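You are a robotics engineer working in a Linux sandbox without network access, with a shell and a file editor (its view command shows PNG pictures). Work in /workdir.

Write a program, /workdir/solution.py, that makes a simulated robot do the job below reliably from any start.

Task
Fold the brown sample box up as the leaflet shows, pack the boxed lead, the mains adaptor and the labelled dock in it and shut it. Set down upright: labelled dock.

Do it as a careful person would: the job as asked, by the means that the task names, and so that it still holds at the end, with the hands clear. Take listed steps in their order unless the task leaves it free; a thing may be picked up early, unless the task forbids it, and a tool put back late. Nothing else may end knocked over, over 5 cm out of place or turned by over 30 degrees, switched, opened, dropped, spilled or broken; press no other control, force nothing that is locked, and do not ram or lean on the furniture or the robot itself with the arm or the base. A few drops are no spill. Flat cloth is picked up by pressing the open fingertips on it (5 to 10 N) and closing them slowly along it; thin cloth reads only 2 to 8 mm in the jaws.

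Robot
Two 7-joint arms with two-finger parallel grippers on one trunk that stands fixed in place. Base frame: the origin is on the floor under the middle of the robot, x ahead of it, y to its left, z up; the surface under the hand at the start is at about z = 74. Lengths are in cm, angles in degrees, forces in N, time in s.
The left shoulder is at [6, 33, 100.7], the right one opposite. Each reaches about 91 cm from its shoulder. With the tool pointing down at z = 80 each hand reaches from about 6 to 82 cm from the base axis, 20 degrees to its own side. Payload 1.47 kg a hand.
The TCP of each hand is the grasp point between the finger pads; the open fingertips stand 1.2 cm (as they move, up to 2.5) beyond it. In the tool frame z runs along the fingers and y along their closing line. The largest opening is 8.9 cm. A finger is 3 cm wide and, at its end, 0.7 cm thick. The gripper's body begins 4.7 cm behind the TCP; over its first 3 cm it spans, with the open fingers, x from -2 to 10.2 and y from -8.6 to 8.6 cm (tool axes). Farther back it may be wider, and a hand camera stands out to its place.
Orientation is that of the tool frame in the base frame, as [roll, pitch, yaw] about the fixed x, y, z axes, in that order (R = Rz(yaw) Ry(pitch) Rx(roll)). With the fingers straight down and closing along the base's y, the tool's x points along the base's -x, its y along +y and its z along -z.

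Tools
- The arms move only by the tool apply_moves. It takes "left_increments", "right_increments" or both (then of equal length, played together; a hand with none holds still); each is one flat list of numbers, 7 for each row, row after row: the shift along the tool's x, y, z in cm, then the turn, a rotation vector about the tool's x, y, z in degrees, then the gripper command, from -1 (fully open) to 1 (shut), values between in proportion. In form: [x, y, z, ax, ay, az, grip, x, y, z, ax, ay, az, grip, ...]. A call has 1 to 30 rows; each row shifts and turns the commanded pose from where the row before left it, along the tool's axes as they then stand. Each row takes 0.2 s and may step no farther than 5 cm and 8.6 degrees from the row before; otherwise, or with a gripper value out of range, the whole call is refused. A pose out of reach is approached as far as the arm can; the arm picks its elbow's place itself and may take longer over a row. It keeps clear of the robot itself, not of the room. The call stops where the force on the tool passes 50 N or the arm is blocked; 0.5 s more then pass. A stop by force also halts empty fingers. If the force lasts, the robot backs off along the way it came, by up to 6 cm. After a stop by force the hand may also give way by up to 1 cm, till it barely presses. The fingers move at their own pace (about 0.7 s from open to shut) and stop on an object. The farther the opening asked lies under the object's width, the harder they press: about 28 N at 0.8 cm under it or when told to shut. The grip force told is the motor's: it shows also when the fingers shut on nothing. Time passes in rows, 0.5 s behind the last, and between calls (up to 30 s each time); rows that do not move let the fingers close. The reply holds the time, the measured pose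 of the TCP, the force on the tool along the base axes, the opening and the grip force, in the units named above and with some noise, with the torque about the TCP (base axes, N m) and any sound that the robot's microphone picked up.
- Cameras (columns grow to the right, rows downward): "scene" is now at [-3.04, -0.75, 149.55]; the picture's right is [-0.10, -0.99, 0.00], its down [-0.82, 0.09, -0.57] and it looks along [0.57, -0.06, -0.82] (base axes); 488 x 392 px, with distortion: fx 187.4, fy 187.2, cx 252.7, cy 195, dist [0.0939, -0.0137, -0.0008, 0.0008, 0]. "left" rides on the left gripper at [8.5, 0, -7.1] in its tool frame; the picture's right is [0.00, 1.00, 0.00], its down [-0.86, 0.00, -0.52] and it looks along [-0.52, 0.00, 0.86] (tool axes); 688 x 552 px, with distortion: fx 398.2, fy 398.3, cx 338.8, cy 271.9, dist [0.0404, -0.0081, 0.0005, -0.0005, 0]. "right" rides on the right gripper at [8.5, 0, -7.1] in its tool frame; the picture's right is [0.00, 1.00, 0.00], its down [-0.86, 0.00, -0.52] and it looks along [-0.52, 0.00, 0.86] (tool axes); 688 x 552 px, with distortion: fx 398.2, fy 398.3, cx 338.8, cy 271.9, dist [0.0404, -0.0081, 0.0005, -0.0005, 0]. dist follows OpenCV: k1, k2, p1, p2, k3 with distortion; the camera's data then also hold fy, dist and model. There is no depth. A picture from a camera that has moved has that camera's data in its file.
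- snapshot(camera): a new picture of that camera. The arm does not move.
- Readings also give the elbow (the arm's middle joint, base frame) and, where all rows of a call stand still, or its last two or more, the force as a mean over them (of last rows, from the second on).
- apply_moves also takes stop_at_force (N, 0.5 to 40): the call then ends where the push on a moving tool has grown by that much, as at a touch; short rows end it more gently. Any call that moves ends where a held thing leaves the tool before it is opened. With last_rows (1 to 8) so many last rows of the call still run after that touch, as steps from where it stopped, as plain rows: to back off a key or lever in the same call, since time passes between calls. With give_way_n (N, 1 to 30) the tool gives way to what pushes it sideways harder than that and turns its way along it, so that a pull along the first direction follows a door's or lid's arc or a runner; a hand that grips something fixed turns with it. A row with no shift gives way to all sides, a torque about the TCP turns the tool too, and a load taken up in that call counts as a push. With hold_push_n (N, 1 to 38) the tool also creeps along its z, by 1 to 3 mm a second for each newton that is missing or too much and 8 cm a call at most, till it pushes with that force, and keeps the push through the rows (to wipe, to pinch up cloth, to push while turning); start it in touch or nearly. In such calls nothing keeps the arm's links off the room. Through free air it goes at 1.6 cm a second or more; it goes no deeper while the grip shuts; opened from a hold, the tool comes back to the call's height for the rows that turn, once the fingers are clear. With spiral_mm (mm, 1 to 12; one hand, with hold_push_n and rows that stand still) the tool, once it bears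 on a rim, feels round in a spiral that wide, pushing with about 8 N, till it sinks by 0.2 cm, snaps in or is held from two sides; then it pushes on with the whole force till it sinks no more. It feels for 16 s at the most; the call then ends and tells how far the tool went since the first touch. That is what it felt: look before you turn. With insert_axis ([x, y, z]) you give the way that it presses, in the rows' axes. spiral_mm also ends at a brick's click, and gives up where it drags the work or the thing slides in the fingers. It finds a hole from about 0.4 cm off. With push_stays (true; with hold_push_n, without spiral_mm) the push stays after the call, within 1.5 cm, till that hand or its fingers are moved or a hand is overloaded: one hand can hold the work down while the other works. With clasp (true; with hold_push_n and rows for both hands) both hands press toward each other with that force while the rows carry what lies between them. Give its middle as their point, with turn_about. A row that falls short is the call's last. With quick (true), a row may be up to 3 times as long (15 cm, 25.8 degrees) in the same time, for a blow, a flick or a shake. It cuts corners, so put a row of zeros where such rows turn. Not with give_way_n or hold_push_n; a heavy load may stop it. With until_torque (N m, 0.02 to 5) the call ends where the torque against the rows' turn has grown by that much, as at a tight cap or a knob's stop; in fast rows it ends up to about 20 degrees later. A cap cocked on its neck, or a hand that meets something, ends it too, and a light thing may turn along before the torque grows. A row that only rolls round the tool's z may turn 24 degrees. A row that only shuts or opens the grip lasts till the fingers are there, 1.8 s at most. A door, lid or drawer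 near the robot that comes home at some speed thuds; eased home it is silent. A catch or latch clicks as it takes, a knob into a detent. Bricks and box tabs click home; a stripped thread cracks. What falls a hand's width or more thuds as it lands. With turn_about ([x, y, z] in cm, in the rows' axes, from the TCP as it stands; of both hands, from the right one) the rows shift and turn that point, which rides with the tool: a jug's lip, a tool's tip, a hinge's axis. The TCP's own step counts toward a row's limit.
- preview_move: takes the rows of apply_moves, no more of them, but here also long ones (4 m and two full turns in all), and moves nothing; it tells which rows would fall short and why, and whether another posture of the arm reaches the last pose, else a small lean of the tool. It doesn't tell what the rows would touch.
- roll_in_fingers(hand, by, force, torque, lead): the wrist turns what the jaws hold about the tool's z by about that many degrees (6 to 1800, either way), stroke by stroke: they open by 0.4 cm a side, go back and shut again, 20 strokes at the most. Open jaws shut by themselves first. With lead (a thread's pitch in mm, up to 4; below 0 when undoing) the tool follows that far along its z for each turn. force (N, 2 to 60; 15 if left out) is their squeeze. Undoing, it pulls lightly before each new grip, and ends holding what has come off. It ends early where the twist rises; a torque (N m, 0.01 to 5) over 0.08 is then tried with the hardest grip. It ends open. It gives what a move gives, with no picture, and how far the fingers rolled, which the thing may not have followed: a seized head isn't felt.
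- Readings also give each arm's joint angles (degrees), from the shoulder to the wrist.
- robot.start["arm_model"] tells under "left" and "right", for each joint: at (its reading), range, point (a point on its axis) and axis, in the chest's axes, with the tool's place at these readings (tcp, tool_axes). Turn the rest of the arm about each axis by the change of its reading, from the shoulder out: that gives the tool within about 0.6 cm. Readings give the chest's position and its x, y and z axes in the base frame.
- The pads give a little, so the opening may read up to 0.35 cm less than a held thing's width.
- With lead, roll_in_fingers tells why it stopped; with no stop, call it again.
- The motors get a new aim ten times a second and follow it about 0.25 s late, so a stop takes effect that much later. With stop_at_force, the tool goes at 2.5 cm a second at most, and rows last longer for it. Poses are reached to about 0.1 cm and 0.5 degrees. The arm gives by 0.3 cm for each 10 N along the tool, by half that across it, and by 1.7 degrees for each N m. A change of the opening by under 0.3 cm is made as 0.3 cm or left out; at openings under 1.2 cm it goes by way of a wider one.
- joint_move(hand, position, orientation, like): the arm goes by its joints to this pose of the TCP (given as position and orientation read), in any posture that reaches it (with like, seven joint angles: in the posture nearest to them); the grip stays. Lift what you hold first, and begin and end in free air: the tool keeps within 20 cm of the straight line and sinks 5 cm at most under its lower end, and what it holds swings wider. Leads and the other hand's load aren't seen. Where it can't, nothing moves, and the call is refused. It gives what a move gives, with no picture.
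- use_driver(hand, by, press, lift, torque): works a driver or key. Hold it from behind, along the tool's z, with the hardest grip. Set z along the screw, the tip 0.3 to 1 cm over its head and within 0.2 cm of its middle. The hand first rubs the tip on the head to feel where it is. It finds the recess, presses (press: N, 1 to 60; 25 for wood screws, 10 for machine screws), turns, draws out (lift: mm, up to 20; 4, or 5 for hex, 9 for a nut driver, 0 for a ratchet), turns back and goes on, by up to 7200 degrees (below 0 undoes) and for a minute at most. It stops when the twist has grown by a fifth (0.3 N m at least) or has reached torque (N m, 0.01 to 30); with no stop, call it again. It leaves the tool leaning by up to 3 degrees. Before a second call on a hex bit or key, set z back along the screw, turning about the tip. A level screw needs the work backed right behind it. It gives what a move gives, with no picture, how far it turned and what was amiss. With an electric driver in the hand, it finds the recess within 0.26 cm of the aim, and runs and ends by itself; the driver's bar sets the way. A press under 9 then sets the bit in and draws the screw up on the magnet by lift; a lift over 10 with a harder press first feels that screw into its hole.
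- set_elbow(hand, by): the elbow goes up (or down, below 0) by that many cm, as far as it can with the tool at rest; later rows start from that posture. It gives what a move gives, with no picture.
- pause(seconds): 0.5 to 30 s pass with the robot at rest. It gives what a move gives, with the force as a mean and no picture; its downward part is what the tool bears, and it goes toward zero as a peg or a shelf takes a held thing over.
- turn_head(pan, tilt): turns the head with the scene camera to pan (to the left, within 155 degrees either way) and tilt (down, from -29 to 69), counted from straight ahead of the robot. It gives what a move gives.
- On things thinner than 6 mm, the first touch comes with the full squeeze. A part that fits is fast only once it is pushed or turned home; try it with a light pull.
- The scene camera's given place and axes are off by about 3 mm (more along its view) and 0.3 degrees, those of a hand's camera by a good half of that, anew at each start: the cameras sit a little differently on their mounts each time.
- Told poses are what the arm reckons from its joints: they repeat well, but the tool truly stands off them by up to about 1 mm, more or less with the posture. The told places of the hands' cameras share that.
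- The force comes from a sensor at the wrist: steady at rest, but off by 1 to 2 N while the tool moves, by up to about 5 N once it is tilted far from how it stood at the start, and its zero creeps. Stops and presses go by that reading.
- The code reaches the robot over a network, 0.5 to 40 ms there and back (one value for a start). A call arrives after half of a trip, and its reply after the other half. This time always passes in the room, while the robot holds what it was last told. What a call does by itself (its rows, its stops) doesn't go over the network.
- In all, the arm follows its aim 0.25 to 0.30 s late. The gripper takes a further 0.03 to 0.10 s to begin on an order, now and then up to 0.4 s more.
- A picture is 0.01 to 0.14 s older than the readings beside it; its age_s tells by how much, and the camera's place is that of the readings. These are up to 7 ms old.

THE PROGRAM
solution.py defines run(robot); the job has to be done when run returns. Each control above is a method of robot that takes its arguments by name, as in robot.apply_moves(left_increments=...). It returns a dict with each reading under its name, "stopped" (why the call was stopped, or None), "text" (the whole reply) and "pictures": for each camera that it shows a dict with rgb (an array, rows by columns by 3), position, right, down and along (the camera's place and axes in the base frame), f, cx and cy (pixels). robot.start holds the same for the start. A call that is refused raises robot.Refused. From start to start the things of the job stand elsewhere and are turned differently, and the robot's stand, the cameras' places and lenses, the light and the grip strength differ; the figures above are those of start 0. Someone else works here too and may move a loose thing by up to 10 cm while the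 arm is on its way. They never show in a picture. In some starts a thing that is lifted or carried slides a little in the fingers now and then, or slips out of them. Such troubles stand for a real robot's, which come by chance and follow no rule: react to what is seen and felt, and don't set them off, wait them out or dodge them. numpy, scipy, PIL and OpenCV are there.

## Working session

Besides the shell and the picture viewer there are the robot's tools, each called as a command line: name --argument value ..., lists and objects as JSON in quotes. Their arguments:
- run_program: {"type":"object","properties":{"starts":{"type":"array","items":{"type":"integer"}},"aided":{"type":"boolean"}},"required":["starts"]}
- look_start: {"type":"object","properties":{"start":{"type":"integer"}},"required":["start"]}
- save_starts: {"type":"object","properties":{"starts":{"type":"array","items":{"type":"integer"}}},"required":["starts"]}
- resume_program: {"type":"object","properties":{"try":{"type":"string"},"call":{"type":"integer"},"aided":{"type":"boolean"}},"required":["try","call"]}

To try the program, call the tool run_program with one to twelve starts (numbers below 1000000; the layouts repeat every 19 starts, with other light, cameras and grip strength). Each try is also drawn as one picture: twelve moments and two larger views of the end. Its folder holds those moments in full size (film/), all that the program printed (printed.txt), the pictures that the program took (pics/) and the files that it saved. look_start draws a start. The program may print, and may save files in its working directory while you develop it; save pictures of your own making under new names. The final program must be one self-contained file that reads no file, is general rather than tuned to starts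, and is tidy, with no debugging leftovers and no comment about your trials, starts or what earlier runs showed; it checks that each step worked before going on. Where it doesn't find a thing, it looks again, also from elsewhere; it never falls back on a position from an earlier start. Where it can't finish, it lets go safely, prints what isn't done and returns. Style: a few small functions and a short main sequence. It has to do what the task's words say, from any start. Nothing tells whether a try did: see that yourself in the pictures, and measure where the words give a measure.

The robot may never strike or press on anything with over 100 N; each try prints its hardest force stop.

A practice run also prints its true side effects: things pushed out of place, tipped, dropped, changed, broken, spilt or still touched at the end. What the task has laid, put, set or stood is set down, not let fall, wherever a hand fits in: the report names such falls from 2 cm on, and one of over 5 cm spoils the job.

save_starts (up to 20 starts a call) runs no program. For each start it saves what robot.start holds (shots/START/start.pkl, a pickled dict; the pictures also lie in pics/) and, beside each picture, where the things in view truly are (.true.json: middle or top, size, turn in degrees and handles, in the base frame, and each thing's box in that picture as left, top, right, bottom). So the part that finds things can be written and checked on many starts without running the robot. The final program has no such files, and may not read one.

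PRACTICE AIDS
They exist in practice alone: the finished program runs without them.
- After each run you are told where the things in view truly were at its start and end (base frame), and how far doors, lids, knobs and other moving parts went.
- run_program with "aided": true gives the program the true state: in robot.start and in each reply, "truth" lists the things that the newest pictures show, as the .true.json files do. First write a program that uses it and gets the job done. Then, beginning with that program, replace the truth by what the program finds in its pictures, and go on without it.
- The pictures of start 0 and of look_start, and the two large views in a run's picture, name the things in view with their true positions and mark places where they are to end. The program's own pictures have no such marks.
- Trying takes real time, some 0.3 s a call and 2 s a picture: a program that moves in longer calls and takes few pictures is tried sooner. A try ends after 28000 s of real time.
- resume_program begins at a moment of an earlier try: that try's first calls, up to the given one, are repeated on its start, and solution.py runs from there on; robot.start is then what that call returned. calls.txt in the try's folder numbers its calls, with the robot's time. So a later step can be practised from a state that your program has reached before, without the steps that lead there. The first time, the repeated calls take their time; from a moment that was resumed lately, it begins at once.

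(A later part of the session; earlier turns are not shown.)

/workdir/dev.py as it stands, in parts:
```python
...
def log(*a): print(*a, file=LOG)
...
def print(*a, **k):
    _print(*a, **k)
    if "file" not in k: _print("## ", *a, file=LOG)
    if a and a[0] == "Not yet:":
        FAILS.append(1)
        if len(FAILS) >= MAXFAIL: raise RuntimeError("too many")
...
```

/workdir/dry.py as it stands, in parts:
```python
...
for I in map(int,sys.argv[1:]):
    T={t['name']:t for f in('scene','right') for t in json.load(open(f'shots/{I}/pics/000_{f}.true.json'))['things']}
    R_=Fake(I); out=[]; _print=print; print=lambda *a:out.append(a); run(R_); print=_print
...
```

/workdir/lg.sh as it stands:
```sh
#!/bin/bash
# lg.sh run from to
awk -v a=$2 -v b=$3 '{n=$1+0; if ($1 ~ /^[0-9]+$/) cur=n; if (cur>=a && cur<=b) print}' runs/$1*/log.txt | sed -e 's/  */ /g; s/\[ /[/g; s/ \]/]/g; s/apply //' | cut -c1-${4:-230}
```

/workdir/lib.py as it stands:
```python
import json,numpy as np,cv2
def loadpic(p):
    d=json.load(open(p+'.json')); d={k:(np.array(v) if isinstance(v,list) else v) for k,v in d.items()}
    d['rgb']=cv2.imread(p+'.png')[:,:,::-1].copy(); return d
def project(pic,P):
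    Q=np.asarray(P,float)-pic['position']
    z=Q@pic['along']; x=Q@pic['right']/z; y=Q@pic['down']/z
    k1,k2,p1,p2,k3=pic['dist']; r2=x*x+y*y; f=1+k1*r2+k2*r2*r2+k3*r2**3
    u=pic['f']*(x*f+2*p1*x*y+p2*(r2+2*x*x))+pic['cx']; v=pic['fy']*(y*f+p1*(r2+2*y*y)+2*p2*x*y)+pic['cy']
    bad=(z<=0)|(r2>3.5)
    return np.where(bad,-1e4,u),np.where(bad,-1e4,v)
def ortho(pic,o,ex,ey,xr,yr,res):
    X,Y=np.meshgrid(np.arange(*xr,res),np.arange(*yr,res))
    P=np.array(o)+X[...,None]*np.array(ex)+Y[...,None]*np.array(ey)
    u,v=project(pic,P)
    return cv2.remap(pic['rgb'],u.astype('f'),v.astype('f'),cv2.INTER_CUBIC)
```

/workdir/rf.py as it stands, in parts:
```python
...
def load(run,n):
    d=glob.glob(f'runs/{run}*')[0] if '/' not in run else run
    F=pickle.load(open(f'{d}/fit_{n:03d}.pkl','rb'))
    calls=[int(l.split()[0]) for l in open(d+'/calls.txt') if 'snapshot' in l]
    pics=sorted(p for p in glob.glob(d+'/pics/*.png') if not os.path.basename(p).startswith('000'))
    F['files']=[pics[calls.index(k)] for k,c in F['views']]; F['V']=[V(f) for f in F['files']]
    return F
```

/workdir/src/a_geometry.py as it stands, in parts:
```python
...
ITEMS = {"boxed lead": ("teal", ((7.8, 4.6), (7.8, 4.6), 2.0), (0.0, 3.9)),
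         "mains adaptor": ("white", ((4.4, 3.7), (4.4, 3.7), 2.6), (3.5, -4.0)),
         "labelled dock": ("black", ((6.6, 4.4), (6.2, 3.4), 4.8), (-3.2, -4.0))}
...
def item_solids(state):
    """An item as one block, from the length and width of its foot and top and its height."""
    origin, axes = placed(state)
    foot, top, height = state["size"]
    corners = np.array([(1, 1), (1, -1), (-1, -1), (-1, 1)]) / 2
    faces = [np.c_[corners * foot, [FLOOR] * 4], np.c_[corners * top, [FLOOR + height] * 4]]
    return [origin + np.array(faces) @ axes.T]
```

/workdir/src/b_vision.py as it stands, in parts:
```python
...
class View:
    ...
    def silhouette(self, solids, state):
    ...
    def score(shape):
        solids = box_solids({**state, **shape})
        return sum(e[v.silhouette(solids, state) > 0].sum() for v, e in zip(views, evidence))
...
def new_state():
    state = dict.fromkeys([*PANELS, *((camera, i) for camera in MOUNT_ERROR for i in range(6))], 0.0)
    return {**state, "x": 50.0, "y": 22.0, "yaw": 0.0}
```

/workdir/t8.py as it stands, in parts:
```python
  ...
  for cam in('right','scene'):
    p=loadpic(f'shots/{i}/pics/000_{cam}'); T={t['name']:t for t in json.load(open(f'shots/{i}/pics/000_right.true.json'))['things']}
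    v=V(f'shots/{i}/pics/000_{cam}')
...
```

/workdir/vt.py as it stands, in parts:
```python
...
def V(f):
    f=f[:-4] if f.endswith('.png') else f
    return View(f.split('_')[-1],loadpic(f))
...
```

```bash
cd /workdir && ./lg.sh 043_start0 406 488 190 | grep -v "snaps\|rise<\|joint" | sed -e 's/<pack_item//; s/<pack//; s/ q\[[^]]*\]//'
```

```text
 FIT 160cm 0.2s (43.1,20.9,89.4) err(-0.1,0.9,0.4) tilt 26/26 fr=89/90 to=90/81 in=90/98 ba=27/26 fl=58/58 s+=90/89 w+=92/91 e++=85/90 e-+=86/84 s-=89/89 w-=93/92 e+-=86/90 e--=85/83
== CP 406 STEP pack
411 911s turn_ survey 
 FIT 89cm 0.1s (43.5,20.8,89.4) err(0.3,0.8,0.4) tilt 21/26 fr=90/90 to=90/81 in=90/98 ba=18/26 fl=59/58 s+=90/89 w+=92/91 e++=86/90 e-+=86/84 s-=89/89 w-=93/92 e+-=86/90 e--=85/83
413 916s travel<above<look l[43.7 25.6 100.3] F[-0.6 0.3 0.6] w0.0/22 e[1.3 26.3 129.3] 
 FIT 185cm 0.2s (43.1,21.1,89.4) err(-0.1,1.1,0.4) tilt 26/26 fr=90/90 to=90/81 in=90/98 ba=26/26 fl=57/58 s+=91/89 w+=92/91 e++=86/90 e-+=86/84 s-=90/89 w-=92/92 e+-=86/90 e--=85/83
416 920s travel<take_front_wall<carry_to l[43.1 22.5 91.6] F[-0.2 -0.1 0.4] w3.5/0 e[8.4 29.8 130.2] 
417 924s take_front_wall<carry_to l[43.2 25.4 85.8] F[-0.8 0. 0.6] w3.5/0 
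418 925s grip<take_front_wall<carry_to l[43.2 25.4 85.8] F[-0.8 0.1 1.] w1.0/21 {in=99} 
419 928s take_front_wall<carry_to l[43.2 29.3 78.8] F[-0.7 0. 0.9] w1.0/20 {box[43.1 21. 74.2 179. 0.]} 
420 929s grip<carry_to l[43.2 29.3 78.8] F[-0.7 0. 0.7] w3.0/0 {to=80} 
424 936s turn_ survey<carry_to 
 FIT 108cm 0.1s (42.9,21.3,89.3) err(-0.2,0.3,0.3) tilt 0/0 fr=90/90 to=90/80 in=90/100 ba=26/27 fl=57/58 s+=91/89 w+=92/91 e++=86/90 e-+=86/83 s-=90/89 w-=93/92 e+-=86/90 e--=85/83
## Packing the boxed lead
== CP 425 pack_item
426 939s travel<sight<locate r[53.3 -32.1 102.] F[-1.2 0.1 0.8] w8.9/0 e[3.5 -31. 130.3] 
 ITEM boxed lead score 0.92 (50.0,-39.2,159) ([50.1, -39.2, 75.4], 157.0, 0)
428 942s travel<sight<locate r[50. -39.2 91.9] F[0.1 -0.5 -0.1] w6.8/0 e[10.5 -33.5 130.1] 
 ITEM boxed lead score 0.70 (50.7,-39.4,157) ([50.1, -39.2, 75.4], 157.0, 0)
430 943s pick r[50.8 -39.4 84.] F[0.3 -0.4 0.1] w6.8/0 
431 947s pick r[50.8 -39.5 76.8] F[-0.1 -0.4 -0.1] w6.8/0 
432 948s grip<pick r[50.8 -39.5 76.8] F[0.1 -0.4 0.1] w4.5/13 
433 955s pack_item r[48. 0.4 93.9] F[0.3 -0.6 -0.3] w4.5/13 {lead[47.7 -0.3 92.4 -121. 1.]} 
434 958s pack_item r[46.6 21.2 93.9] F[-0.1 -0.5 -0.3] w4.5/13 {lead[46.6 20.5 92.4 -91. 0.]} 
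 FIT 99cm 0.1s (42.7,21.3,89.6) err(-0.4,0.3,0.6) tilt 0/0 fr=89/90 to=90/80 in=90/100 ba=26/27 fl=58/58 s+=90/89 w+=92/91 e++=86/90 e-+=86/83 s-=89/89 w-=93/92 e+-=86/90 e--=85/83
436 959s pack_item r[46.4 21.2 94.] F[0.4 -0.5 -0.5] w4.5/13 
437 966s set_down r[46.4 21.2 79.3] F[0.1 -0.4 -0.3] w4.5/14 {lead[46.3 20.4 77.7 -90. 0.]} 
438 967s set_down r[46.4 21.2 78.3] F[0.2 -0.4 -0.3] w4.5/14 {lead[46.4 20.4 76.8 -90. 0.]} 
439 970s set_down r[46.4 21.2 76.8] F[0.1 -0.4 0.5] w4.5/13 {lead[46.3 20.5 75.3 -90. 0.]} STOP stopped in row 15 (right hand): the force on the tool changed by as much as was
440 972s grip<set_down r[46.4 21.2 76.8] F[0.1 -0.3 0.] w5.9/0 
442 975s travel<sight r[46.4 21.2 92.8] F[-0. -0.4 -0.3] w5.9/0 e[24.7 -15.6 116.] 
 ITEM boxed lead score 0.71 (46.1,20.6,-85) ([46.3, 20.5, 75.3], -90.0, 0)
## Packing the mains adaptor
== CP 443 pack_item
444 979s travel<sight<locate r[53.2 -32.2 102.2] F[-1.3 -0.2 0.8] w8.9/0 e[3.3 -30.8 130.3] 
 ITEM mains adaptor score 0.94 (53.5,-31.7,154) ([53.5, -31.8, 75.7], 152.0, 0)
446 982s travel<sight<locate r[53.4 -31.7 92.2] F[0.3 -0.5 -0.5] w5.9/0 e[13.1 -33.4 129.6] 
 ITEM mains adaptor score 0.86 (53.3,-31.6,150) ([53.5, -31.8, 75.7], 152.0, 0)
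448 983s pick r[53.3 -31.6 84.2] F[0.1 -0.7 -0.4] w5.9/0 
449 987s pick r[53.3 -31.6 77.2] F[0.3 -0.6 -0.2] w5.9/0 
450 988s grip<pick r[53.3 -31.6 77.2] F[0.3 -0.7 -0.3] w3.8/17 
451 995s pack_item r[43.1 7.9 94.3] F[-0.3 -0.3 -0.7] w3.8/17 {adaptor[43.2 8.1 92.8 -118. 0.]} 
452 998s pack_item r[38.8 24.8 94.3] F[0.1 -0.6 -0.5] w3.8/16 {adaptor[38.8 25. 92.8 -91. 0.]} 
 FIT 106cm 0.1s (42.5,21.2,90.0) err(-0.6,0.2,1.0) tilt 0/0 fr=88/90 to=90/80 in=90/100 ba=27/27 fl=58/58 s+=90/89 w+=92/91 e++=86/90 e-+=86/83 s-=87/89 w-=94/92 e+-=86/90 e--=85/83
454 999s pack_item r[38.5 24.7 94.4] F[-0.1 -0.1 -0.5] w3.8/17 
455 1005s set_down r[38.5 24.6 79.3] F[0.2 -0.2 -0.7] w3.8/17 {adaptor[38.5 24.8 77.8 -91. 0.]} 
456 1006s set_down r[38.6 24.6 78.4] F[-0.1 -0.5 -0.6] w3.8/16 {adaptor[38.6 24.8 76.9 -91. 0.]} 
457 1009s set_down r[38.6 24.7 77.1] F[0. -0.7 0.2] w3.8/16 {adaptor[38.6 24.9 75.6 -91. 0.]} STOP stopped in row 14 (right hand): the force on the tool changed by as much as 
458 1011s grip<set_down r[38.6 24.7 77.1] F[-0. -0.5 -0.3] w5.2/0 
460 1014s travel<sight r[38.6 24.6 93.1] F[-0. -0.5 -0.2] w5.2/0 e[22.9 -15. 117.4] 
 ITEM mains adaptor score 0.75 (25.5,-15.7,-6) ([38.6, 24.9, 75.6], -91.0, 0)
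## Not yet: it does not stay as it should
462 1018s travel<sight<locate r[53.6 -32.1 101.9] F[-0.9 -0.2 0.8] w8.9/0 e[3.9 -30.7 130.3] 
 ITEM mains adaptor score 0.23 (70.1,-11.3,-178) ([38.6, 24.9, 75.6], -91.0, 0)
464 1021s travel<sight<locate r[48.1 -5.5 102.] F[-1.5 0.5 0.8] w8.9/0 e[5.2 -28.9 130.2] 
 ITEM mains adaptor score 0.57 (25.8,8.2,104) ([38.6, 24.9, 75.6], -91.0, 0)
466 1025s travel<sight<locate r[25.8 8.1 92.1] F[0.2 -0.4 -0.5] w5.8/0 e[3.9 -25.7 129.5] 
 ITEM mains adaptor score 0.73 (38.6,24.7,82) ([38.6, 24.9, 75.6], -91.0, 0)
468 1027s travel<sight<locate r[38.6 24.6 92.] F[0.3 0.1 -0.2] w5.8/0 e[10.8 -7.7 115.6] 
 ITEM mains adaptor score 0.83 (38.5,24.4,-90) ([38.6, 24.9, 75.6], -91.0, 0)
470 1029s pick r[38.5 24.3 84.] F[0. -0.5 -0.2] w5.8/0 
471 1032s pick r[38.4 24.4 76.9] F[0.1 -0.5 -0.3] w5.8/0 
472 1034s grip<pick r[38.4 24.4 76.9] F[0. -0.5 -0.2] w3.8/16 
473 1040s pack_item r[38.5 24.5 94.4] F[0.2 -0.6 -0.7] w3.8/17 {adaptor[38.2 24.2 93.1 34. 0.]} 
474 1043s pack_item r[38.5 24.7 94.7] F[0.1 -0.3 -0.7] w3.8/16 {adaptor[38.5 24.2 93.3 91. 0.]} 
 FIT 60cm 0.1s (42.4,21.3,90.3) err(-0.7,0.3,1.3) tilt 0/0 fr=89/90 to=90/80 in=90/100 ba=27/27 fl=59/58 s+=90/89 w+=92/91 e++=86/90 e-+=86/83 s-=87/89 w-=94/92 e+-=86/90 e--=85/83
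476 1044s pack_item r[38.3 24.8 94.6] F[-0.1 -0.5 -0.8] w3.8/17 
477 1051s set_down r[38.3 24.7 79.9] F[0.2 -0.5 -0.7] w3.8/16 {adaptor[38.3 24.3 78.5 91. 0.]} 
478 1052s set_down r[38.2 24.7 78.5] F[0.3 -0.5 -0.6] w3.8/16 {adaptor[38.3 24.3 77.1 91. 0.]} 
479 1056s set_down r[38.3 24.7 77.] F[0.4 -0.5 0.] w3.8/16 {adaptor[38.3 24.3 75.6 91. 0.]} STOP stopped in row 15 (right hand): the force on the tool changed by as much as wa
480 1057s grip<set_down r[38.3 24.7 77.] F[0.1 -0.7 -0.2] w5.2/0 
482 1060s travel<sight r[38.3 24.7 93.] F[0.1 -0.6 -0.1] w5.2/0 e[13.2 -9.7 117.8] 
 ITEM mains adaptor score 0.82 (38.2,23.7,-90) ([38.3, 24.3, 75.6], 91.0, 0)
## Packing the labelled dock
== CP 483 pack_item
484 1064s travel<sight<locate r[50.1 -19.7 100.1] F[-1.1 0. 0.4] w8.4/0 e[8.1 -43.4 128.5] STOP stopped in row 14 (right hand): the arm was blocked (forearm on s
486 1068s turn_ survey 
 FIT 102cm 0.1s (42.5,21.2,89.9) err(-0.6,0.2,0.9) tilt 0/0 fr=89/90 to=90/80 in=90/100 ba=27/27 fl=59/58 s+=90/89 w+=92/91 e++=86/90 e-+=86/83 s-=86/89 w-=94/92 e+-=86/90 e--=85/83
## Not yet: stopped in row 14 (right hand): the arm was blocked (forearm on something outside); the commanded pose is now the measured one
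## ^^^^^^^^
 File "solution.py", line 540, in insist
 print("Not yet:", trouble)
 ~~~~~^^^^^^^^^^^^^^^^^^^^^
 File "solution.py", line 1121, in print
 if len(FAILS) >= MAXFAIL: raise RuntimeError("too many")
 ^^^^^^^^^^^^^^^^^^^^^^^^^^^^^^
RuntimeError: too many

Traceback (most recent call last):
 File "solution.py", line 1129, in run
 checkpoint(job, "STEP " + step.__name__); step(job)
 ~~~~^^^^^
 File "solution.py", line 934, in pack
 pack_item(job, *item)
 ~~~~~~~~~^^^^^^^^^^^^
 File "solution.py", line 925, in pack_item
 job.insist(action, 4)
 ~~~~~~~~~~^^^^^^^^^^^
 File "solution.py", line 1113, in dev_insist
 checkpoint(job, where()); return _insist(job, action, *a)
 ~~~~~~~^^^^^^^^^^^^^^^^^
 File "solution.py", line 540, in insist
 print("Not yet:", trouble)
 ~~~~~^^^^^^^^^^^^^^^^^^^^^
 File "solution.py", line 1121, in print
 if len(FAILS) >= MAXFAIL: raise RuntimeError("too many")
 ^^^^^^^^^^^^^^^^^^^^^^^^^^^^^^
RuntimeError: too many

== CP 487 END
## t=1068 calls=488 (42.5,21.2,89.9) err(-0.6,0.2,0.9) tilt 0/0 fr=89/90 to=90/80 in=90/100 ba=27/27 fl=59/58 s+=90/89 w+=92/91 e++=86/90 e-+=86/83 s-=86/89 w-=94/92 e+-=86/90 e--=85/83
```

```bash
cd /workdir && for a in "043_start5 368 408" "043_start10 490 525" "043_start11 460 506"; do echo "--- $a"; ./lg.sh $a 170 | grep -v "snaps\|rise<\|joint\|FIT\|File\|\^^\|~~\|raise \|print(\|checkp\|Traceb\|set_down\|pick\|take_front\|turn_\|Runtime\|insist\|step(job\|^$\|pack_item(" | sed -e 's/<pack_item//; s/<pack//; s/ F\[[^]]*\]//'; done
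```

```text
--- 043_start5 368 408
== CP 368 STEP pack
## Packing the boxed lead
== CP 374 pack_item
375 829s travel<sight<locate r[44.1 -28.5 102.] w8.9/0 q[-4 -35 11 146 6 48 2] e[-6.3 -31.1 127.8] 
 ITEM boxed lead score 0.38 (26.8,-10.6,156) ([48.0, -22.5, 75.4], -30.0, 0)
377 831s travel<sight<locate r[43.6 -3.9 102.] w8.9/0 q[-4 -16 43 126 -2 50 41] e[1.8 -29.2 129.9] 
 ITEM boxed lead score 0.90 (48.0,-22.5,150) ([48.0, -22.5, 75.4], -30.0, 0)
379 834s travel<sight<locate r[48. -22.5 91.9] w6.8/0 q[-13 -4 27 129 2 54 42] e[9.1 -31.3 130.3] 
 ITEM boxed lead score 0.31 (47.7,-22.9,154) ([48.0, -22.5, 75.4], -30.0, 0)
381 837s travel<sight<locate r[43. 12.8 101.9] w8.9/0 q[14 19 50 95 -35 66 74] e[17.3 -26. 127.3] 
 ITEM boxed lead score 0.05 (14.6,-10.5,34) ([48.0, -22.5, 75.4], -30.0, 0)
383 840s travel<sight<locate r[54.1 -28.5 102.] w8.9/0 q[-11 -14 16 129 3 45 4] e[4.3 -31.2 130.4] 
 ITEM boxed lead score 0.55 (29.8,-7.9,-28) ([48.0, -22.5, 75.4], -30.0, 0)
385 844s travel<sight<locate r[29.7 -8. 91.8] w6.7/0 q[0 -29 44 145 23 59 55] e[-5. -29.3 128.1] 
 ITEM boxed lead score 0.03 (12.0,-13.3,8) ([48.0, -22.5, 75.4], -30.0, 0)
387 846s travel<sight<locate r[34.1 -28.6 102.] w8.9/0 q[1 -59 8 158 5 61 5] e[-16.4 -32.6 120.3] 
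 ITEM boxed lead score 0.06 (17.7,-9.8,146) ([48.0, -22.5, 75.4], -30.0, 0)
## Not yet: it is not to be seen
392 852s travel<sight<locate r[44. -28.5 102.] w8.9/0 q[3 -34 4 145 0 49 7] e[-6. -33.3 128.] 
 ITEM boxed lead score 0.59 (26.3,-10.1,-23) ([48.0, -22.5, 75.4], -30.0, 0)
394 855s travel<sight<locate r[26.2 -10. 92.] w6.8/0 q[12 -36 34 152 22 61 52] e[-8. -32.8 127.] 
 ITEM boxed lead score 0.17 (22.2,0.5,112) ([48.0, -22.5, 75.4], -30.0, 0)
396 858s travel<sight<locate r[43.7 -3.8 102.1] w8.9/0 q[0 -15 40 126 -4 50 42] e[2.3 -29.6 130.] 
 ITEM boxed lead score 0.90 (47.8,-22.6,147) ([48.0, -22.5, 75.4], -30.0, 0)
398 860s travel<sight<locate r[47.8 -22.6 92.] w6.8/0 q[-10 -4 24 130 2 55 45] e[8.9 -31.4 130.3] 
 ITEM boxed lead score 0.71 (14.2,-6.6,-91) ([48.0, -22.5, 75.4], -30.0, 0)
400 864s travel<sight<locate r[14.2 -6.5 92.] w6.8/0 q[15 -58 49 154 42 76 127] e[-17.2 -35.2 119.2] 
 ITEM boxed lead score 0.03 (35.6,18.1,55) ([48.0, -22.5, 75.4], -30.0, 0)
402 867s travel<sight<locate r[43.3 12.9 102.1] w8.7/0 q[-71 -24 117 96 8 59 47] e[5.8 -18. 126.4] 
 ITEM boxed lead score 0.02 (16.5,-9.0,31) ([48.0, -22.5, 75.4], -30.0, 0)
404 869s travel<sight<locate r[48.5 -7. 102.] w8.7/0 q[-70 22 114 120 -40 59 61] e[13.6 -39.9 128.6] STOP stopped in row 7 (right hand): the arm was bloc
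## Not yet: stopped in row 7 (right hand): the arm was blocked (forearm on something outside); the commanded pose is now the measured one
== CP 407 END
## t=873 calls=408 (43.2,20.8,89.8) err(0.0,0.0,-0.2) tilt 0/0 fr=88/90 to=90/90 in=90/90 ba=6/8 fl=56/57 s+=90/90 w+=91/91 e++=86/90 e-+=83/-48 s-=90/90 w-=91/92 e+-=86/
--- 043_start10 490 525
## Packing the boxed lead
== CP 494 pack_item
495 1119s travel<sight<locate r[56.3 -29.6 102.] w8.9/0 q[3 -9 2 124 -2 45 6] e[6.8 -32.8 130.5] 
 ITEM boxed lead score 0.92 (58.3,-38.3,13) ([58.2, -38.2, 75.4], -167.0, 0)
497 1122s travel<sight<locate r[58.3 -38.3 91.9] w6.8/0 q[-2 13 -4 108 1 58 -19] e[17.8 -33.7 128.] 
 ITEM boxed lead score 0.95 (58.3,-38.2,13) ([58.2, -38.2, 75.4], -167.0, 0)
502 1135s pack_item r[51. 0. 93.9] w4.5/11 {lead[51. 0.1 92.5 -93. 0.]} 
503 1136s pack_item r[50.6 1.7 93.9] w4.5/10 {lead[50.6 1.8 92.4 -89. 0.]} 
505 1137s pack_item r[50.6 1.8 93.9] w4.5/11 
511 1153s travel<sight r[50.6 1.7 92.7] w6.0/0 q[21 21 20 97 -8 63 -48] e[19.6 -25.9 126.2] 
 ITEM boxed lead score 0.73 (50.5,1.9,-88) ([50.6, 1.8, 75.3], -89.0, 0)
## Packing the mains adaptor
== CP 512 pack_item
513 1156s travel<sight<locate r[56.5 -29.7 102.] w8.7/0 q[0 -8 4 124 -1 45 4] e[6.8 -32.7 130.5] 
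 ITEM mains adaptor score 0.94 (56.7,-30.1,6) ([56.7, -30.2, 75.7], -172.0, 0)
515 1159s travel<sight<locate r[56.8 -30.1 92.1] w5.9/0 q[0 10 3 112 -1 58 -2] e[16.3 -32.6 128.6] 
 ITEM mains adaptor score 0.88 (56.7,-30.2,8) ([56.7, -30.2, 75.7], -172.0, 0)
520 1168s pack_item r[56.7 -30.2 93.] w3.1/0 {adaptor[57. -29.7 75.7 -176. 0.]} STOP stopped in row 9 (right hand): the held thing left the tool; the
## Not yet: stopped in row 9 (right hand): the held thing left the tool; the commanded pose is now the measured one
== CP 524 END
## t=1171 calls=525 (46.9,1.7,-89.1) err(-0.0,0.1,-0.1) tilt 0/0 fr=88/90 to=89/87 in=90/93 ba=26/27 fl=57/57 s+=90/89 w+=93/92 e++=85/90 e-+=85/84 s-=90/89 w-=92/91 e+-=
--- 043_start11 460 506
## Packing the boxed lead
== CP 464 pack_item
465 1040s travel<sight<locate r[65.8 -28.7 102.] w8.9/0 q[1 9 4 104 -3 48 6] e[15.9 -32.5 128.8] 
 ITEM boxed lead score 0.92 (65.5,-38.5,3) ([65.7, -38.3, 75.4], -175.0, 0)
467 1043s travel<sight<locate r[65.4 -38.5 91.9] w6.8/0 q[-4 27 -2 89 1 64 -9] e[23.8 -34.3 124.5] 
 ITEM boxed lead score 0.94 (65.4,-38.4,5) ([65.7, -38.3, 75.4], -175.0, 0)
472 1056s pack_item r[55.6 2.2 93.] w4.5/13 {lead[55.8 2.5 91.5 -114. 0.]} 
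473 1058s pack_item r[52.1 16.9 93.1] w4.5/14 {lead[52.1 17.3 91.6 -89. 0.]} 
475 1059s pack_item r[52. 16.8 93.] w4.5/13 
480 1074s travel<sight r[52. 16.8 92.8] w6.0/0 q[37 49 21 54 -16 80 -36] e[25.2 -16.4 116.2] 
 ITEM boxed lead score 0.81 (51.9,17.1,91) ([52.1, 17.1, 75.3], -90.0, 0)
## Packing the mains adaptor
== CP 481 pack_item
482 1078s travel<sight<locate r[65.7 -28.8 102.1] w8.7/0 q[4 9 0 104 -2 47 6] e[15.7 -32.3 128.8] 
 ITEM mains adaptor score 0.91 (65.0,-30.1,0) ([65.3, -30.1, 75.7], 180.0, 0)
484 1080s travel<sight<locate r[64.8 -30.1 92.2] w6.0/0 q[3 25 0 91 0 64 3] e[23.2 -32.2 125.] 
 ITEM mains adaptor score 0.85 (65.0,-30.2,0) ([65.3, -30.1, 75.7], 180.0, 0)
489 1094s pack_item r[49.4 7.7 93.7] w3.8/16 {adaptor[49.6 8.2 92.3 -113. 0.]} 
490 1096s pack_item r[44.1 20.4 93.8] w3.8/16 {adaptor[44.2 20.9 92.3 -90. 0.]} 
492 1097s pack_item r[44.2 20.4 93.7] w3.8/17 
498 1113s travel<sight r[44.2 20.4 93.] w5.2/0 q[40 43 24 65 -17 76 -27] e[22.5 -16.3 119.] 
 ITEM mains adaptor score 0.58 (24.9,6.1,84) ([44.2, 20.9, 75.6], -90.0, 0)
## Not yet: it does not stay as it should
500 1117s travel<sight<locate r[65.8 -28.8 101.9] w8.9/0 q[4 9 1 104 -2 47 6] e[15.8 -32.3 128.8] 
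 ITEM mains adaptor score 0.84 (37.3,-45.5,-159) ([44.2, 20.9, 75.6], -90.0, 0)
502 1120s travel<sight<locate r[38.5 -43.8 101.5] w5.9/0 q[-5 -30 -7 137 -11 70 -35] e[-3.9 -32.8 128.8] STOP stopped in row 12 (right hand): the force o
## Not yet: stopped in row 12 (right hand): the force on the tool passed its limit at 64 N (the readings are from after the stop); the commanded pose is now the measured 
== CP 505 END
## t=1123 calls=506 (48.4,17.0,90.2) err(0.5,0.2,0.2) tilt 0/0 fr=90/90 to=90/84 in=90/95 ba=23/26 fl=56/56 s+=90/89 w+=90/90 e++=86/90 e-+=87/84 s-=93/89 w-=93/91 e+-=87
```

```bash
cd /workdir && ./lg.sh 043_start10 517 520 200; ls runs/043_start5/pics | tail -30 | tr '\n' ' '; cat rf.py
```

```text
517 1160s pick<pack_item<pack r[56.7 -30.2 84.1] F[0.1 0.1 0.6] w5.9/0 
518 1164s pick<pack_item<pack r[56.6 -30.2 77.] F[0. -0.4 0.8] w5.9/0 
519 1166s grip<pick<pack_item r[56.6 -30.2 77.] F[0.1 -0.3 0.7] w3.8/16 
520 1168s pack_item<pack r[56.7 -30.2 93.] F[0.3 -0.1 0.6] w3.1/0 {adaptor[57. -29.7 75.7 -176. 0.]} STOP stopped in row 9 (right hand): the held thing left the tool; the commanded pose is now the mea
416_right.json 416_right.png 418_right.json 418_right.png 420_right.json 420_right.png 422_right.json 422_right.png 424_right.json 424_right.png 426_right.json 426_right.png 429_scene.json 429_scene.png 431_right.json 431_right.png 433_right.json 433_right.png 435_right.json 435_right.png 437_right.json 437_right.png 439_right.json 439_right.png 441_right.json 441_right.png 445_scene.json 445_scene.png 446_scene.json 446_scene.png """offline refit helpers"""
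exec(open('vt.py').read())
import pickle,os
def load(run,n):
    d=glob.glob(f'runs/{run}*')[0] if '/' not in run else run
    F=pickle.load(open(f'{d}/fit_{n:03d}.pkl','rb'))
    calls=[int(l.split()[0]) for l in open(d+'/calls.txt') if 'snapshot' in l]
    pics=sorted(p for p in glob.glob(d+'/pics/*.png') if not os.path.basename(p).startswith('000'))
    F['files']=[pics[calls.index(k)] for k,c in F['views']]; F['V']=[V(f) for f in F['files']]
    return F
```

```bash
cd /workdir && cat vt.py; python3 - <<'E'
import cv2,glob,numpy as np
fs=[f for f in sorted(glob.glob('runs/043_start5/pics/*_right.png'))][-13:][:3]
g=sorted(glob.glob('runs/043_start0/pics/*_right.png'))
print(fs,g[-12:])
fs+=[g[-11],g[-9],g[-6]]
im=[cv2.resize(cv2.imread(f),(516,414)) for f in fs]
cv2.imwrite('v.png',np.vstack([np.hstack(im[:3]),np.hstack(im[3:])]))
E
```

```text
import glob,json,time
exec(open('src/a_geometry.py').read()); exec(open('src/b_vision.py').read())
from lib import loadpic
np.set_printoptions(precision=2,suppress=True,linewidth=200)
def V(f):
    f=f[:-4] if f.endswith('.png') else f
    return View(f.split('_')[-1],loadpic(f))
def overlay(v,st,crop=True,solids=None):
    im=np.clip(v.rgb*1.3,0,255).astype(np.uint8).copy()
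    solids=solids or box_solids(st)
    idx,sh,px,n=outline_points(v,solids,st); off=edge_offsets(v,px,n,4)
    for p,o in zip(px,off): cv2.circle(im,tuple(np.round(p*16).astype(int)),20,(255,0,0) if np.isnan(o) else (0,255,0) if abs(o)<1.5 else (255,255,0),-1,shift=4)
    lo=np.maximum(px.min(0).astype(int)-30,0); hi=px.max(0).astype(int)+30
    if crop: im=im[lo[1]:hi[1],lo[0]:hi[0]]
    return im.transpose(1,0,2)[::-1,::-1]
def tile(ims,n,name='v.png',scale=1):
    H=max(i.shape[0] for i in ims); W=max(i.shape[1] for i in ims)
    ims=[np.pad(i,((0,H-i.shape[0]),(0,W-i.shape[1]),(0,0))) for i in ims]; ims+=[ims[0]*0]*(-len(ims)%n)
    im=np.vstack([np.hstack(ims[k:k+n]) for k in range(0,len(ims),n)])
    cv2.imwrite(name,cv2.resize(im,None,fx=scale,fy=scale,interpolation=cv2.INTER_AREA)[:,:,::-1])
POSE={'x':2,'y':2,'yaw':5}
def mounts(*c): return {(k,i):MOUNT_ERROR[k][i] for k in c for i in range(6)}
['runs/043_start5/pics/414_right.png', 'runs/043_start5/pics/416_right.png', 'runs/043_start5/pics/418_right.png'] ['runs/043_start0/pics/448_right.png', 'runs/043_start0/pics/470_right.png', 'runs/043_start0/pics/472_right.png', 'runs/043_start0/pics/486_right.png', 'runs/043_start0/pics/488_right.png', 'runs/043_start0/pics/490_right.png', 'runs/043_start0/pics/504_right.png', 'runs/043_start0/pics/506_right.png', 'runs/043_start0/pics/508_right.png', 'runs/043_start0/pics/510_right.png', 'runs/043_start0/pics/512_right.png', 'runs/043_start0/pics/526_right.png']
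```

View /workdir/v.png

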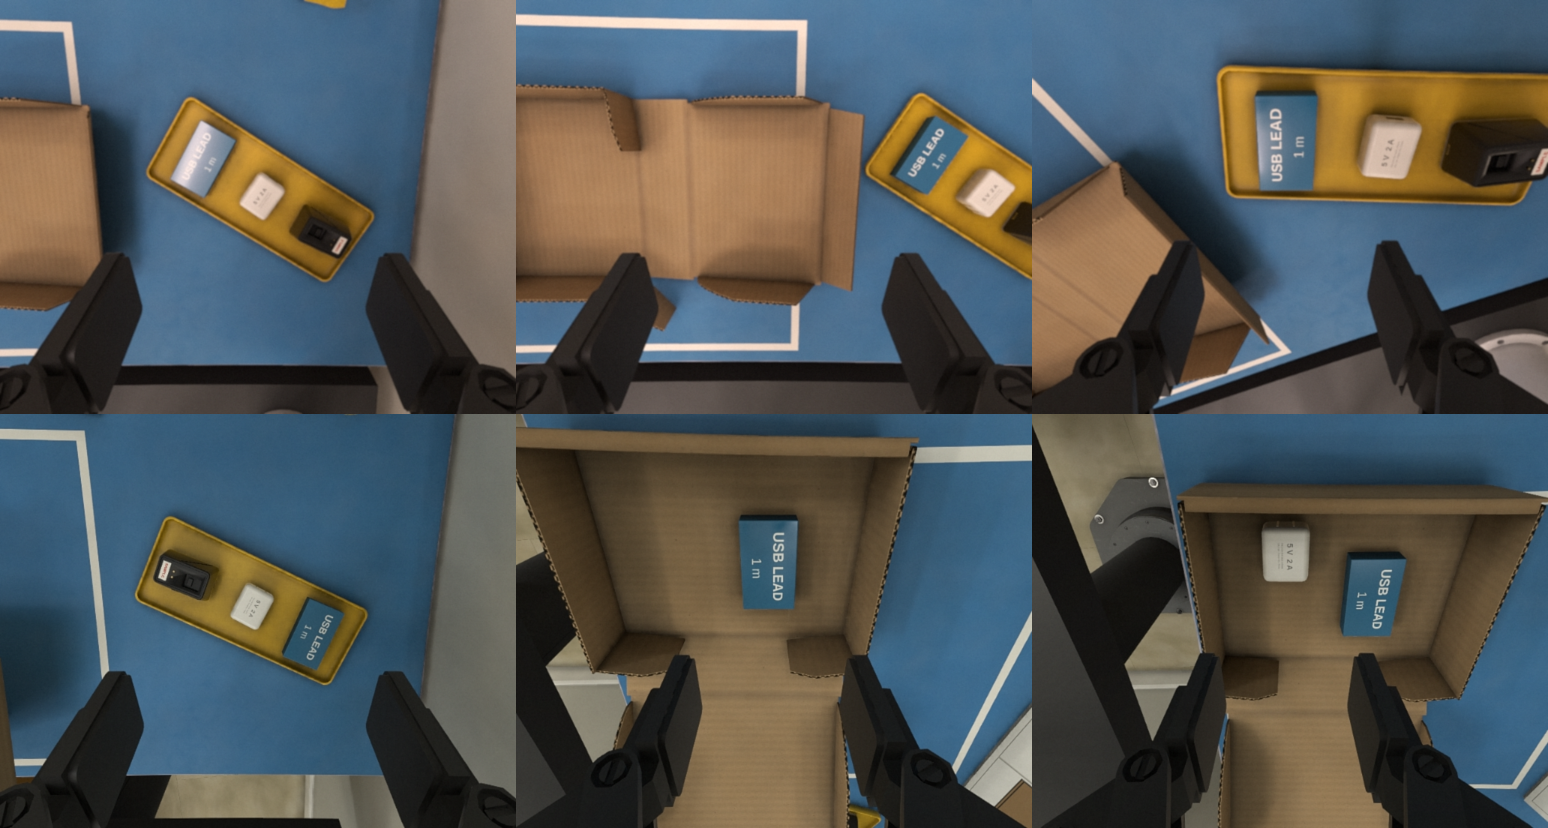

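```bash
cd /workdir && cat > it1.py <<'E'
exec(open('vt.py').read())
import re
SZ={k:v[1] for k,v in ITEMS.items()}
def chan(v):
    rgb=v.rgb; m=v.mask['mat']>0; blue=rgb[(rgb[...,2]>1.5*rgb[...,0]+6)]
    r,g,b=np.log(rgb+4).transpose(2,0,1); mr,mg,mb=np.log(np.median(blue,0)+4)
    return r-b-(mr-mb), g-(r+b)/2-(mg-(mr+mb)/2), np.log(rgb.max(2)+4)-mb
cases=[]
for i in range(19):
    f=f'shots/{i}/pics/000_right'
    T={t['name']:t for t in json.load(open(f+'.true.json'))['things']}
    cases.append((f,{k:(*T[k]['centre'][:2],T[k]['yaw']) for k in ITEMS if k in T}))
for run in ('043_start0','043_start5','043_start10','043_start11'):
    d='runs/'+run; calls=[int(l.split()[0]) for l in open(d+'/calls.txt') if 'snapshot' in l]
    pics=sorted(p for p in glob.glob(d+'/pics/*.png') if not p.split('/')[-1].startswith('000'))
    n=0
    for l in open(d+'/log.txt'):
        if l[0].isdigit(): n=int(l.split()[0])
        m=re.match(r'\s+ITEM (.*) score.*\(\[(.*), (.*), .*\], (.*), ',l)
        if m: cases.append((pics[calls.index(n)],{m[1]:tuple(map(float,m.groups()[1:]))}))
import pickle; pickle.dump(cases,open('cases.pkl','wb'))
st0=new_state(); R={}
for f,T in cases:
    v=V(f); C=chan(v); seen=v.rgb.max(2)>3
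    for k,(x,y,yaw) in T.items():
        s={**st0,'x':x,'y':y,'yaw':yaw+90*(k=='labelled dock'),'size':SZ[k]}
        m=cv2.erode(v.silhouette(item_solids(s),s),np.ones((5,5),np.uint8))>0
        if m.sum()>200 and seen[m].all(): R.setdefault(k,[]).append([np.percentile(c[m],(10,50,90)) for c in C])
    for k in ('yellow','card'):
        m=cv2.erode(v.mask[k],np.ones((7,7),np.uint8))>0
        if m.sum()>3000: R.setdefault(k,[]).append([np.percentile(c[m],(2,50,98)) for c in C])
for k,a in R.items():
    a=np.array(a); print(k,len(a))
    for j,n in enumerate(('warm','green','level')): print('  ',n,'min',a[:,j].min(0),'med',np.median(a[:,j],0),'max',a[:,j].max(0))
E
python3 it1.py
```

```text
boxed lead 35
   warm min [-0.26 -0.15  0.41] med [-0.08  0.02  0.53] max [0.37 0.73 0.89]
   green min [-0.11 -0.08 -0.05] med [-0.05  0.05  0.08] max [-0.01  0.1   0.14]
   level min [-1.59 -1.22 -0.17] med [-0.23 -0.1   0.11] max [0.15 0.31 0.55]
mains adaptor 29
   warm min [0.8  0.81 0.82] med [0.85 0.85 1.01] max [0.87 0.89 1.28]
   green min [-0.1  -0.1  -0.09] med [-0.09 -0.09 -0.06] max [-0.08 -0.07 -0.01]
   level min [-1.26  0.1   0.24] med [0.15 0.42 0.45] max [0.44 0.53 0.57]
labelled dock 16
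   warm min [0.79 0.82 1.55] med [0.81 0.96 1.71] max [0.84 1.17 1.9 ]
   green min [-0.12 -0.09  0.08] med [-0.11 -0.07  0.14] max [-0.1  -0.02  0.23]
   level min [-1.64 -1.37 -0.4 ] med [-1.39 -1.16 -0.2 ] max [-1.25 -0.8   0.28]
yellow 43
   warm min [1.56 1.74 2.14] med [1.64 2.01 2.38] max [2.05 2.33 2.65]
   green min [0.12 0.2  0.36] med [0.15 0.32 0.46] max [0.33 0.44 0.58]
   level min [-1.31 -0.01  0.14] med [-0.56  0.19  0.33] max [-0.16  0.27  0.43]
card 49
   warm min [1.11 1.18 1.27] med [1.22 1.26 1.41] max [1.35 1.38 1.81]
   green min [-0.07 -0.06 -0.04] med [-0.06 -0.04 -0.02] max [-0.04 -0.02  0.09]
   level min [-1.49 -0.91 -0.47] med [-0.59  0.04  0.15] max [0.08 0.26 0.31]
```

```bash
cd /workdir && ./lg.sh 043_start5 140 163 230 | grep -v "snaps" | sed -e 's/<fold_ears//; s/ q\[[^]]*\]//'; grep -h "FIT" runs/043_start*/log.txt | grep -o "e[-+][-+]=[-0-9]*/[-0-9]*" | awk -F'[=/]' '{d=$2-$3; if (d>20||d<-20) print}' | sort | uniq -c
```

```text
140 306s pause fold_ear 
141 310s fold_ear l[37.8 35. 87.6] F[0.4 -0.1 0.2] w2.0/0 {ba=-0 li=0 s+=90 e++=85} 
142 311s rise<travel<above l[37.8 35. 92.] F[0.3 -0.3 0.1] w2.0/0 
143 314s travel<above<look l[44.7 31.9 100.4] F[0.3 -0.4 0.3] w0.0/23 e[4. 19.4 127.1] 
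 FIT 215cm 0.1s (44.4,26.1,88.9) err(0.1,0.1,-0.1) tilt 0/0 s+=90/90 e++=83/85 e-+=-7/-28 s-=88/88 e+-=82/84 e--=85/84
== CP 145 fold_ear
146 316s rise<travel<press r[49.8 -1.9 91.1] F[0.5 -0.2 -0.4] w0.0/23 
147 318s travel<press<pin r[49.8 -1.9 84.6] F[0.6 -0.4 -0.4] w0.0/23 e[18. -27.9 127.5] 
148 321s press<pin<hold r[49.9 -1.9 77.7] F[0.2 -0.3 -0.3] w0.0/22 
149 323s press<pin<hold r[49.9 -1.8 77.1] F[-4.1 -3.3 12.6] w0.0/22 
150 325s travel<above<look l[44.2 20. 100.3] F[-0.1 -0.9 0.2] w0.0/23 e[1.7 17.2 125.6] 
 FIT 210cm 0.1s (44.4,26.1,89.0) err(-0.0,0.1,-0.0) tilt 0/0 s+=90/90 e++=83/85 e-+=83/-28 s-=88/88 e+-=82/84 e--=85/84
153 330s travel<fold_ear l[36.6 15.9 85.2] F[0.5 -0.3 0.5] w5.6/0 e[2.3 26.4 129.5] 
154 333s fold_ear l[36.5 15.9 79.7] F[0.4 -0.3 0.4] w5.6/0 
155 334s fold_ear l[36.5 15.9 80.] F[0.4 -0.4 0.3] w0.5/0 
156 340s fold_ear l[35.6 21.2 80.] F[0.2 -0.5 0.4] w0.5/0 
157 346s pause fold_ear 
158 350s fold_ear l[37.1 17.3 87.5] F[0.2 -0.2 0.3] w2.0/0 
159 351s rise<travel<above l[37.1 17.4 91.8] F[0.4 -0.5 0.3] w2.0/0 
160 354s travel<above<look l[44.3 20.1 100.5] F[0. -0.5 0.3] w0.0/23 e[1.6 18.5 126.3] 
 FIT 202cm 0.1s (44.4,26.1,89.0) err(-0.0,0.1,-0.0) tilt 0/0 s+=90/90 e++=83/85 e-+=83/-28 s-=88/87 e+-=82/84 e--=85/84
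== CP 162 STEP fold_front
== CP 162 fold_front
163 358s joint park<pin<hold l[40. 58. 102.] F[0.3 -0.6 0.4] w0.0/23 e[5.8 32.8 130.5] 
      1 e++=83/-16
      1 e-+=-7/-28
      8 e-+=83/-28
     14 e-+=83/-48
      1 e--=83/-25
```

```bash
cd /workdir && grep -B4 "FIT.*\(e++=83/-16\|e--=83/-25\)" runs/043_start*/log.txt | sed -e 's/  */ /g' | cut -c1-200; for s in 0 10 11; do echo $s; awk '/STEP fold_ears/,/STEP fold_front/' runs/043_start$s/log.txt | grep FIT | grep -o " e[-+][-+]=.*" | sed 's/s-=[0-9/]*//' | head -12; done; ./lg.sh 043_start10 70 110 200 | grep "FIT\|##\|prise<\|sweep<\|fold<" | grep -v "travel" | sed -e 's/<bend<fold_sides//'
```

```text
runs/043_start10/log.txt-202 452s apply rise<park<survey r[61.1 1.6 98. ] F[ 0. -0.3 0.3] w0.0/22 
runs/043_start10/log.txt-203 454s joint park<survey<slide_to r[ 53.9 -31.1 102. ] F[-0.3 -0.3 0.3] w0.0/22 q[ 1 0 1 108 0 72 2] e[ 11.3 -32.8 130. ] 
runs/043_start10/log.txt-204 455s turn_ survey<slide_to<fold_ear 
runs/043_start10/log.txt-205 455s snaps scene view<dev_view<survey 
runs/043_start10/log.txt: FIT 178cm 0.1s (60.4,21.5,-89.8) err(0.0,0.1,0.2) tilt 0/0 s+=88/86 e++=82/83 e-+=82/85 s-=89/89 e+-=-25/-25 e--=83/-25
--
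runs/043_start11/log.txt-185 410s apply rise<park<survey r[62.1 -9.5 98. ] F[ 0. 0.3 -0.5] w0.0/22 
runs/043_start11/log.txt-186 412s joint park<survey<slide_to r[ 54. -30.9 102. ] F[ 0.1 -0.1 -0.1] w0.0/22 q[ 1 1 2 107 0 72 3] e[ 11.6 -32.8 129.9] 
runs/043_start11/log.txt-187 413s turn_ survey<slide_to<fold_ear 
runs/043_start11/log.txt-188 413s snaps scene view<dev_view<survey 
runs/043_start11/log.txt: FIT 111cm 0.1s (61.7,25.3,90.1) err(0.5,-0.1,0.1) tilt 0/0 s+=87/86 e++=83/-16 e-+=-17/-16 s-=87/87 e+-=83/85 e--=83/82
0
 e++=-25/-24 e-+=-24/-24  e+-=-14/-13 e--=-13/-13
 e++=-25/-24 e-+=-24/-24  e+-=83/82 e--=-13/-13
 e++=-25/-24 e-+=-25/-24  e+-=83/82 e--=-13/-13
 e++=-25/-24 e-+=-24/-24  e+-=82/82 e--=83/84
 e++=-25/-24 e-+=-25/-24  e+-=82/82 e--=83/84
 e++=83/84 e-+=-25/-24  e+-=82/82 e--=84/84
 e++=83/84 e-+=-24/-24  e+-=82/82 e--=83/84
 e++=83/84 e-+=84/84  e+-=82/82 e--=83/84
10
 e++=-13/-12 e-+=-13/-12  e+-=-22/-25 e--=-25/-25
 e++=-13/-12 e-+=83/85  e+-=-21/-25 e--=-25/-25
 e++=-13/-12 e-+=82/85  e+-=-23/-25 e--=-25/-25
 e++=82/83 e-+=82/85  e+-=-25/-25 e--=-25/-25
 e++=82/83 e-+=82/85  e+-=-25/-25 e--=83/-25
 e++=83/83 e-+=82/85  e+-=-25/-25 e--=-25/-25
 e++=83/83 e-+=82/85  e+-=-25/-25 e--=83/85
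 e++=83/83 e-+=82/85  e+-=-25/-25 e--=83/85
 e++=82/83 e-+=82/85  e+-=83/84 e--=83/85
11
 e++=-17/-16 e-+=-14/-16  e+-=-15/-14 e--=-15/-14
 e++=-17/-16 e-+=-15/-16  e+-=83/85 e--=-15/-14
 e++=-17/-16 e-+=-16/-16  e+-=83/85 e--=-15/-14
 e++=-17/-16 e-+=-16/-16  e+-=83/85 e--=83/83
 e++=83/-16 e-+=-17/-16  e+-=83/85 e--=83/82
 e++=-17/-16 e-+=-17/-16  e+-=83/85 e--=84/82
 e++=83/84 e-+=-17/-16  e+-=83/85 e--=84/82
 e++=83/84 e-+=-17/-16  e+-=83/85 e--=84/82
 e++=83/84 e-+=84/85  e+-=84/85 e--=84/82
71 153s sweep<fold<bend l[54.1 24.9 78.4] F[0.1 -0.2 0.2] w0.0/23 
72 154s sweep<fold<bend l[54.1 24.9 78.4] F[0.2 -0.3 0.2] w0.0/23 
73 159s pause fold 
74 162s fold l[47.4 25.1 87.4] F[-0.1 0. 0.] w0.0/23 
 FIT 242cm 0.1s (61.7,21.8,-92.1) err(-0.1,-0.0,-0.1) tilt 0/0 s-=25/24
## Not yet: it does not stay as it should
 FIT 218cm 0.1s (61.6,21.8,-92.3) err(-0.1,-0.0,-0.3) tilt 0/0 s-=25/24
88 191s sweep<fold<bend l[54.4 25. 79.] F[-11.2 2. 13.3] w0.0/22 {s-=148 e+-=-30 e--=-30} 
89 192s sweep<fold<bend l[54.5 25. 78.9] F[-9.7 1.9 11.5] w0.0/23 {s-=150 e+-=-40 e--=-40} 
90 197s pause fold {s-=153 e+-=-50 e--=-50} 
91 200s fold l[48. 25.3 87.5] F[-0.3 0.1 -0.4] w0.0/23 {s-=89 e+-=-25 e--=-25} 
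 FIT 226cm 0.1s (61.8,21.9,-92.6) err(-0.1,-0.0,0.4) tilt 0/0 s-=90/89 e+-=-23/-25 e--=-23/-25
```

```bash
cd /workdir && ./lg.sh 043_start10 60 88 200 | grep -v "snaps\|rise<\|joint" | sed -e 's/<bend<fold_sides//; s/ q\[[^]]*\]//'
```

```text
70 146s travel<sweep<fold l[42.1 25.2 77.6] F[0.3 -0.1 0.1] w0.0/23 e[13.5 33.4 129.5] 
71 153s sweep<fold<bend l[54.1 24.9 78.4] F[0.1 -0.2 0.2] w0.0/23 
72 154s sweep<fold<bend l[54.1 24.9 78.4] F[0.2 -0.3 0.2] w0.0/23 
73 159s pause fold 
74 162s fold l[47.4 25.1 87.4] F[-0.1 0. 0.] w0.0/23 
76 165s travel<above<look l[61.2 24.6 100.4] F[0.2 0. 0.1] w0.0/23 e[20.2 36.1 126.7] 
 FIT 242cm 0.1s (61.7,21.8,-92.1) err(-0.1,-0.0,-0.1) tilt 0/0 s-=25/24
## Not yet: it does not stay as it should
81 172s travel<press<pin r[61.5 16.9 84.6] F[-0.5 -0.5 0.6] w0.0/22 e[27.8 -18.7 115.] 
82 176s press<pin<hold r[61.5 16.9 77.6] F[-0.2 -0.5 0.7] w0.0/22 
83 178s press<pin<hold r[61.8 17.1 77.2] F[-6.4 -6.2 18.2] w0.0/22 
84 181s travel<above<look l[61.8 24.8 100.5] F[0. -0.2 -0.2] w0.0/22 e[20.2 33.6 126.9] 
 FIT 218cm 0.1s (61.6,21.8,-92.3) err(-0.1,-0.0,-0.3) tilt 0/0 s-=25/24
87 184s travel<sweep<fold l[42.5 25.4 77.7] F[-0.4 -0.2 0.] w0.0/24 e[13.6 32.5 129.5] 
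88 191s sweep<fold<bend l[54.4 25. 79.] F[-11.2 2. 13.3] w0.0/22 {s-=148 e+-=-30 e--=-30} 
```

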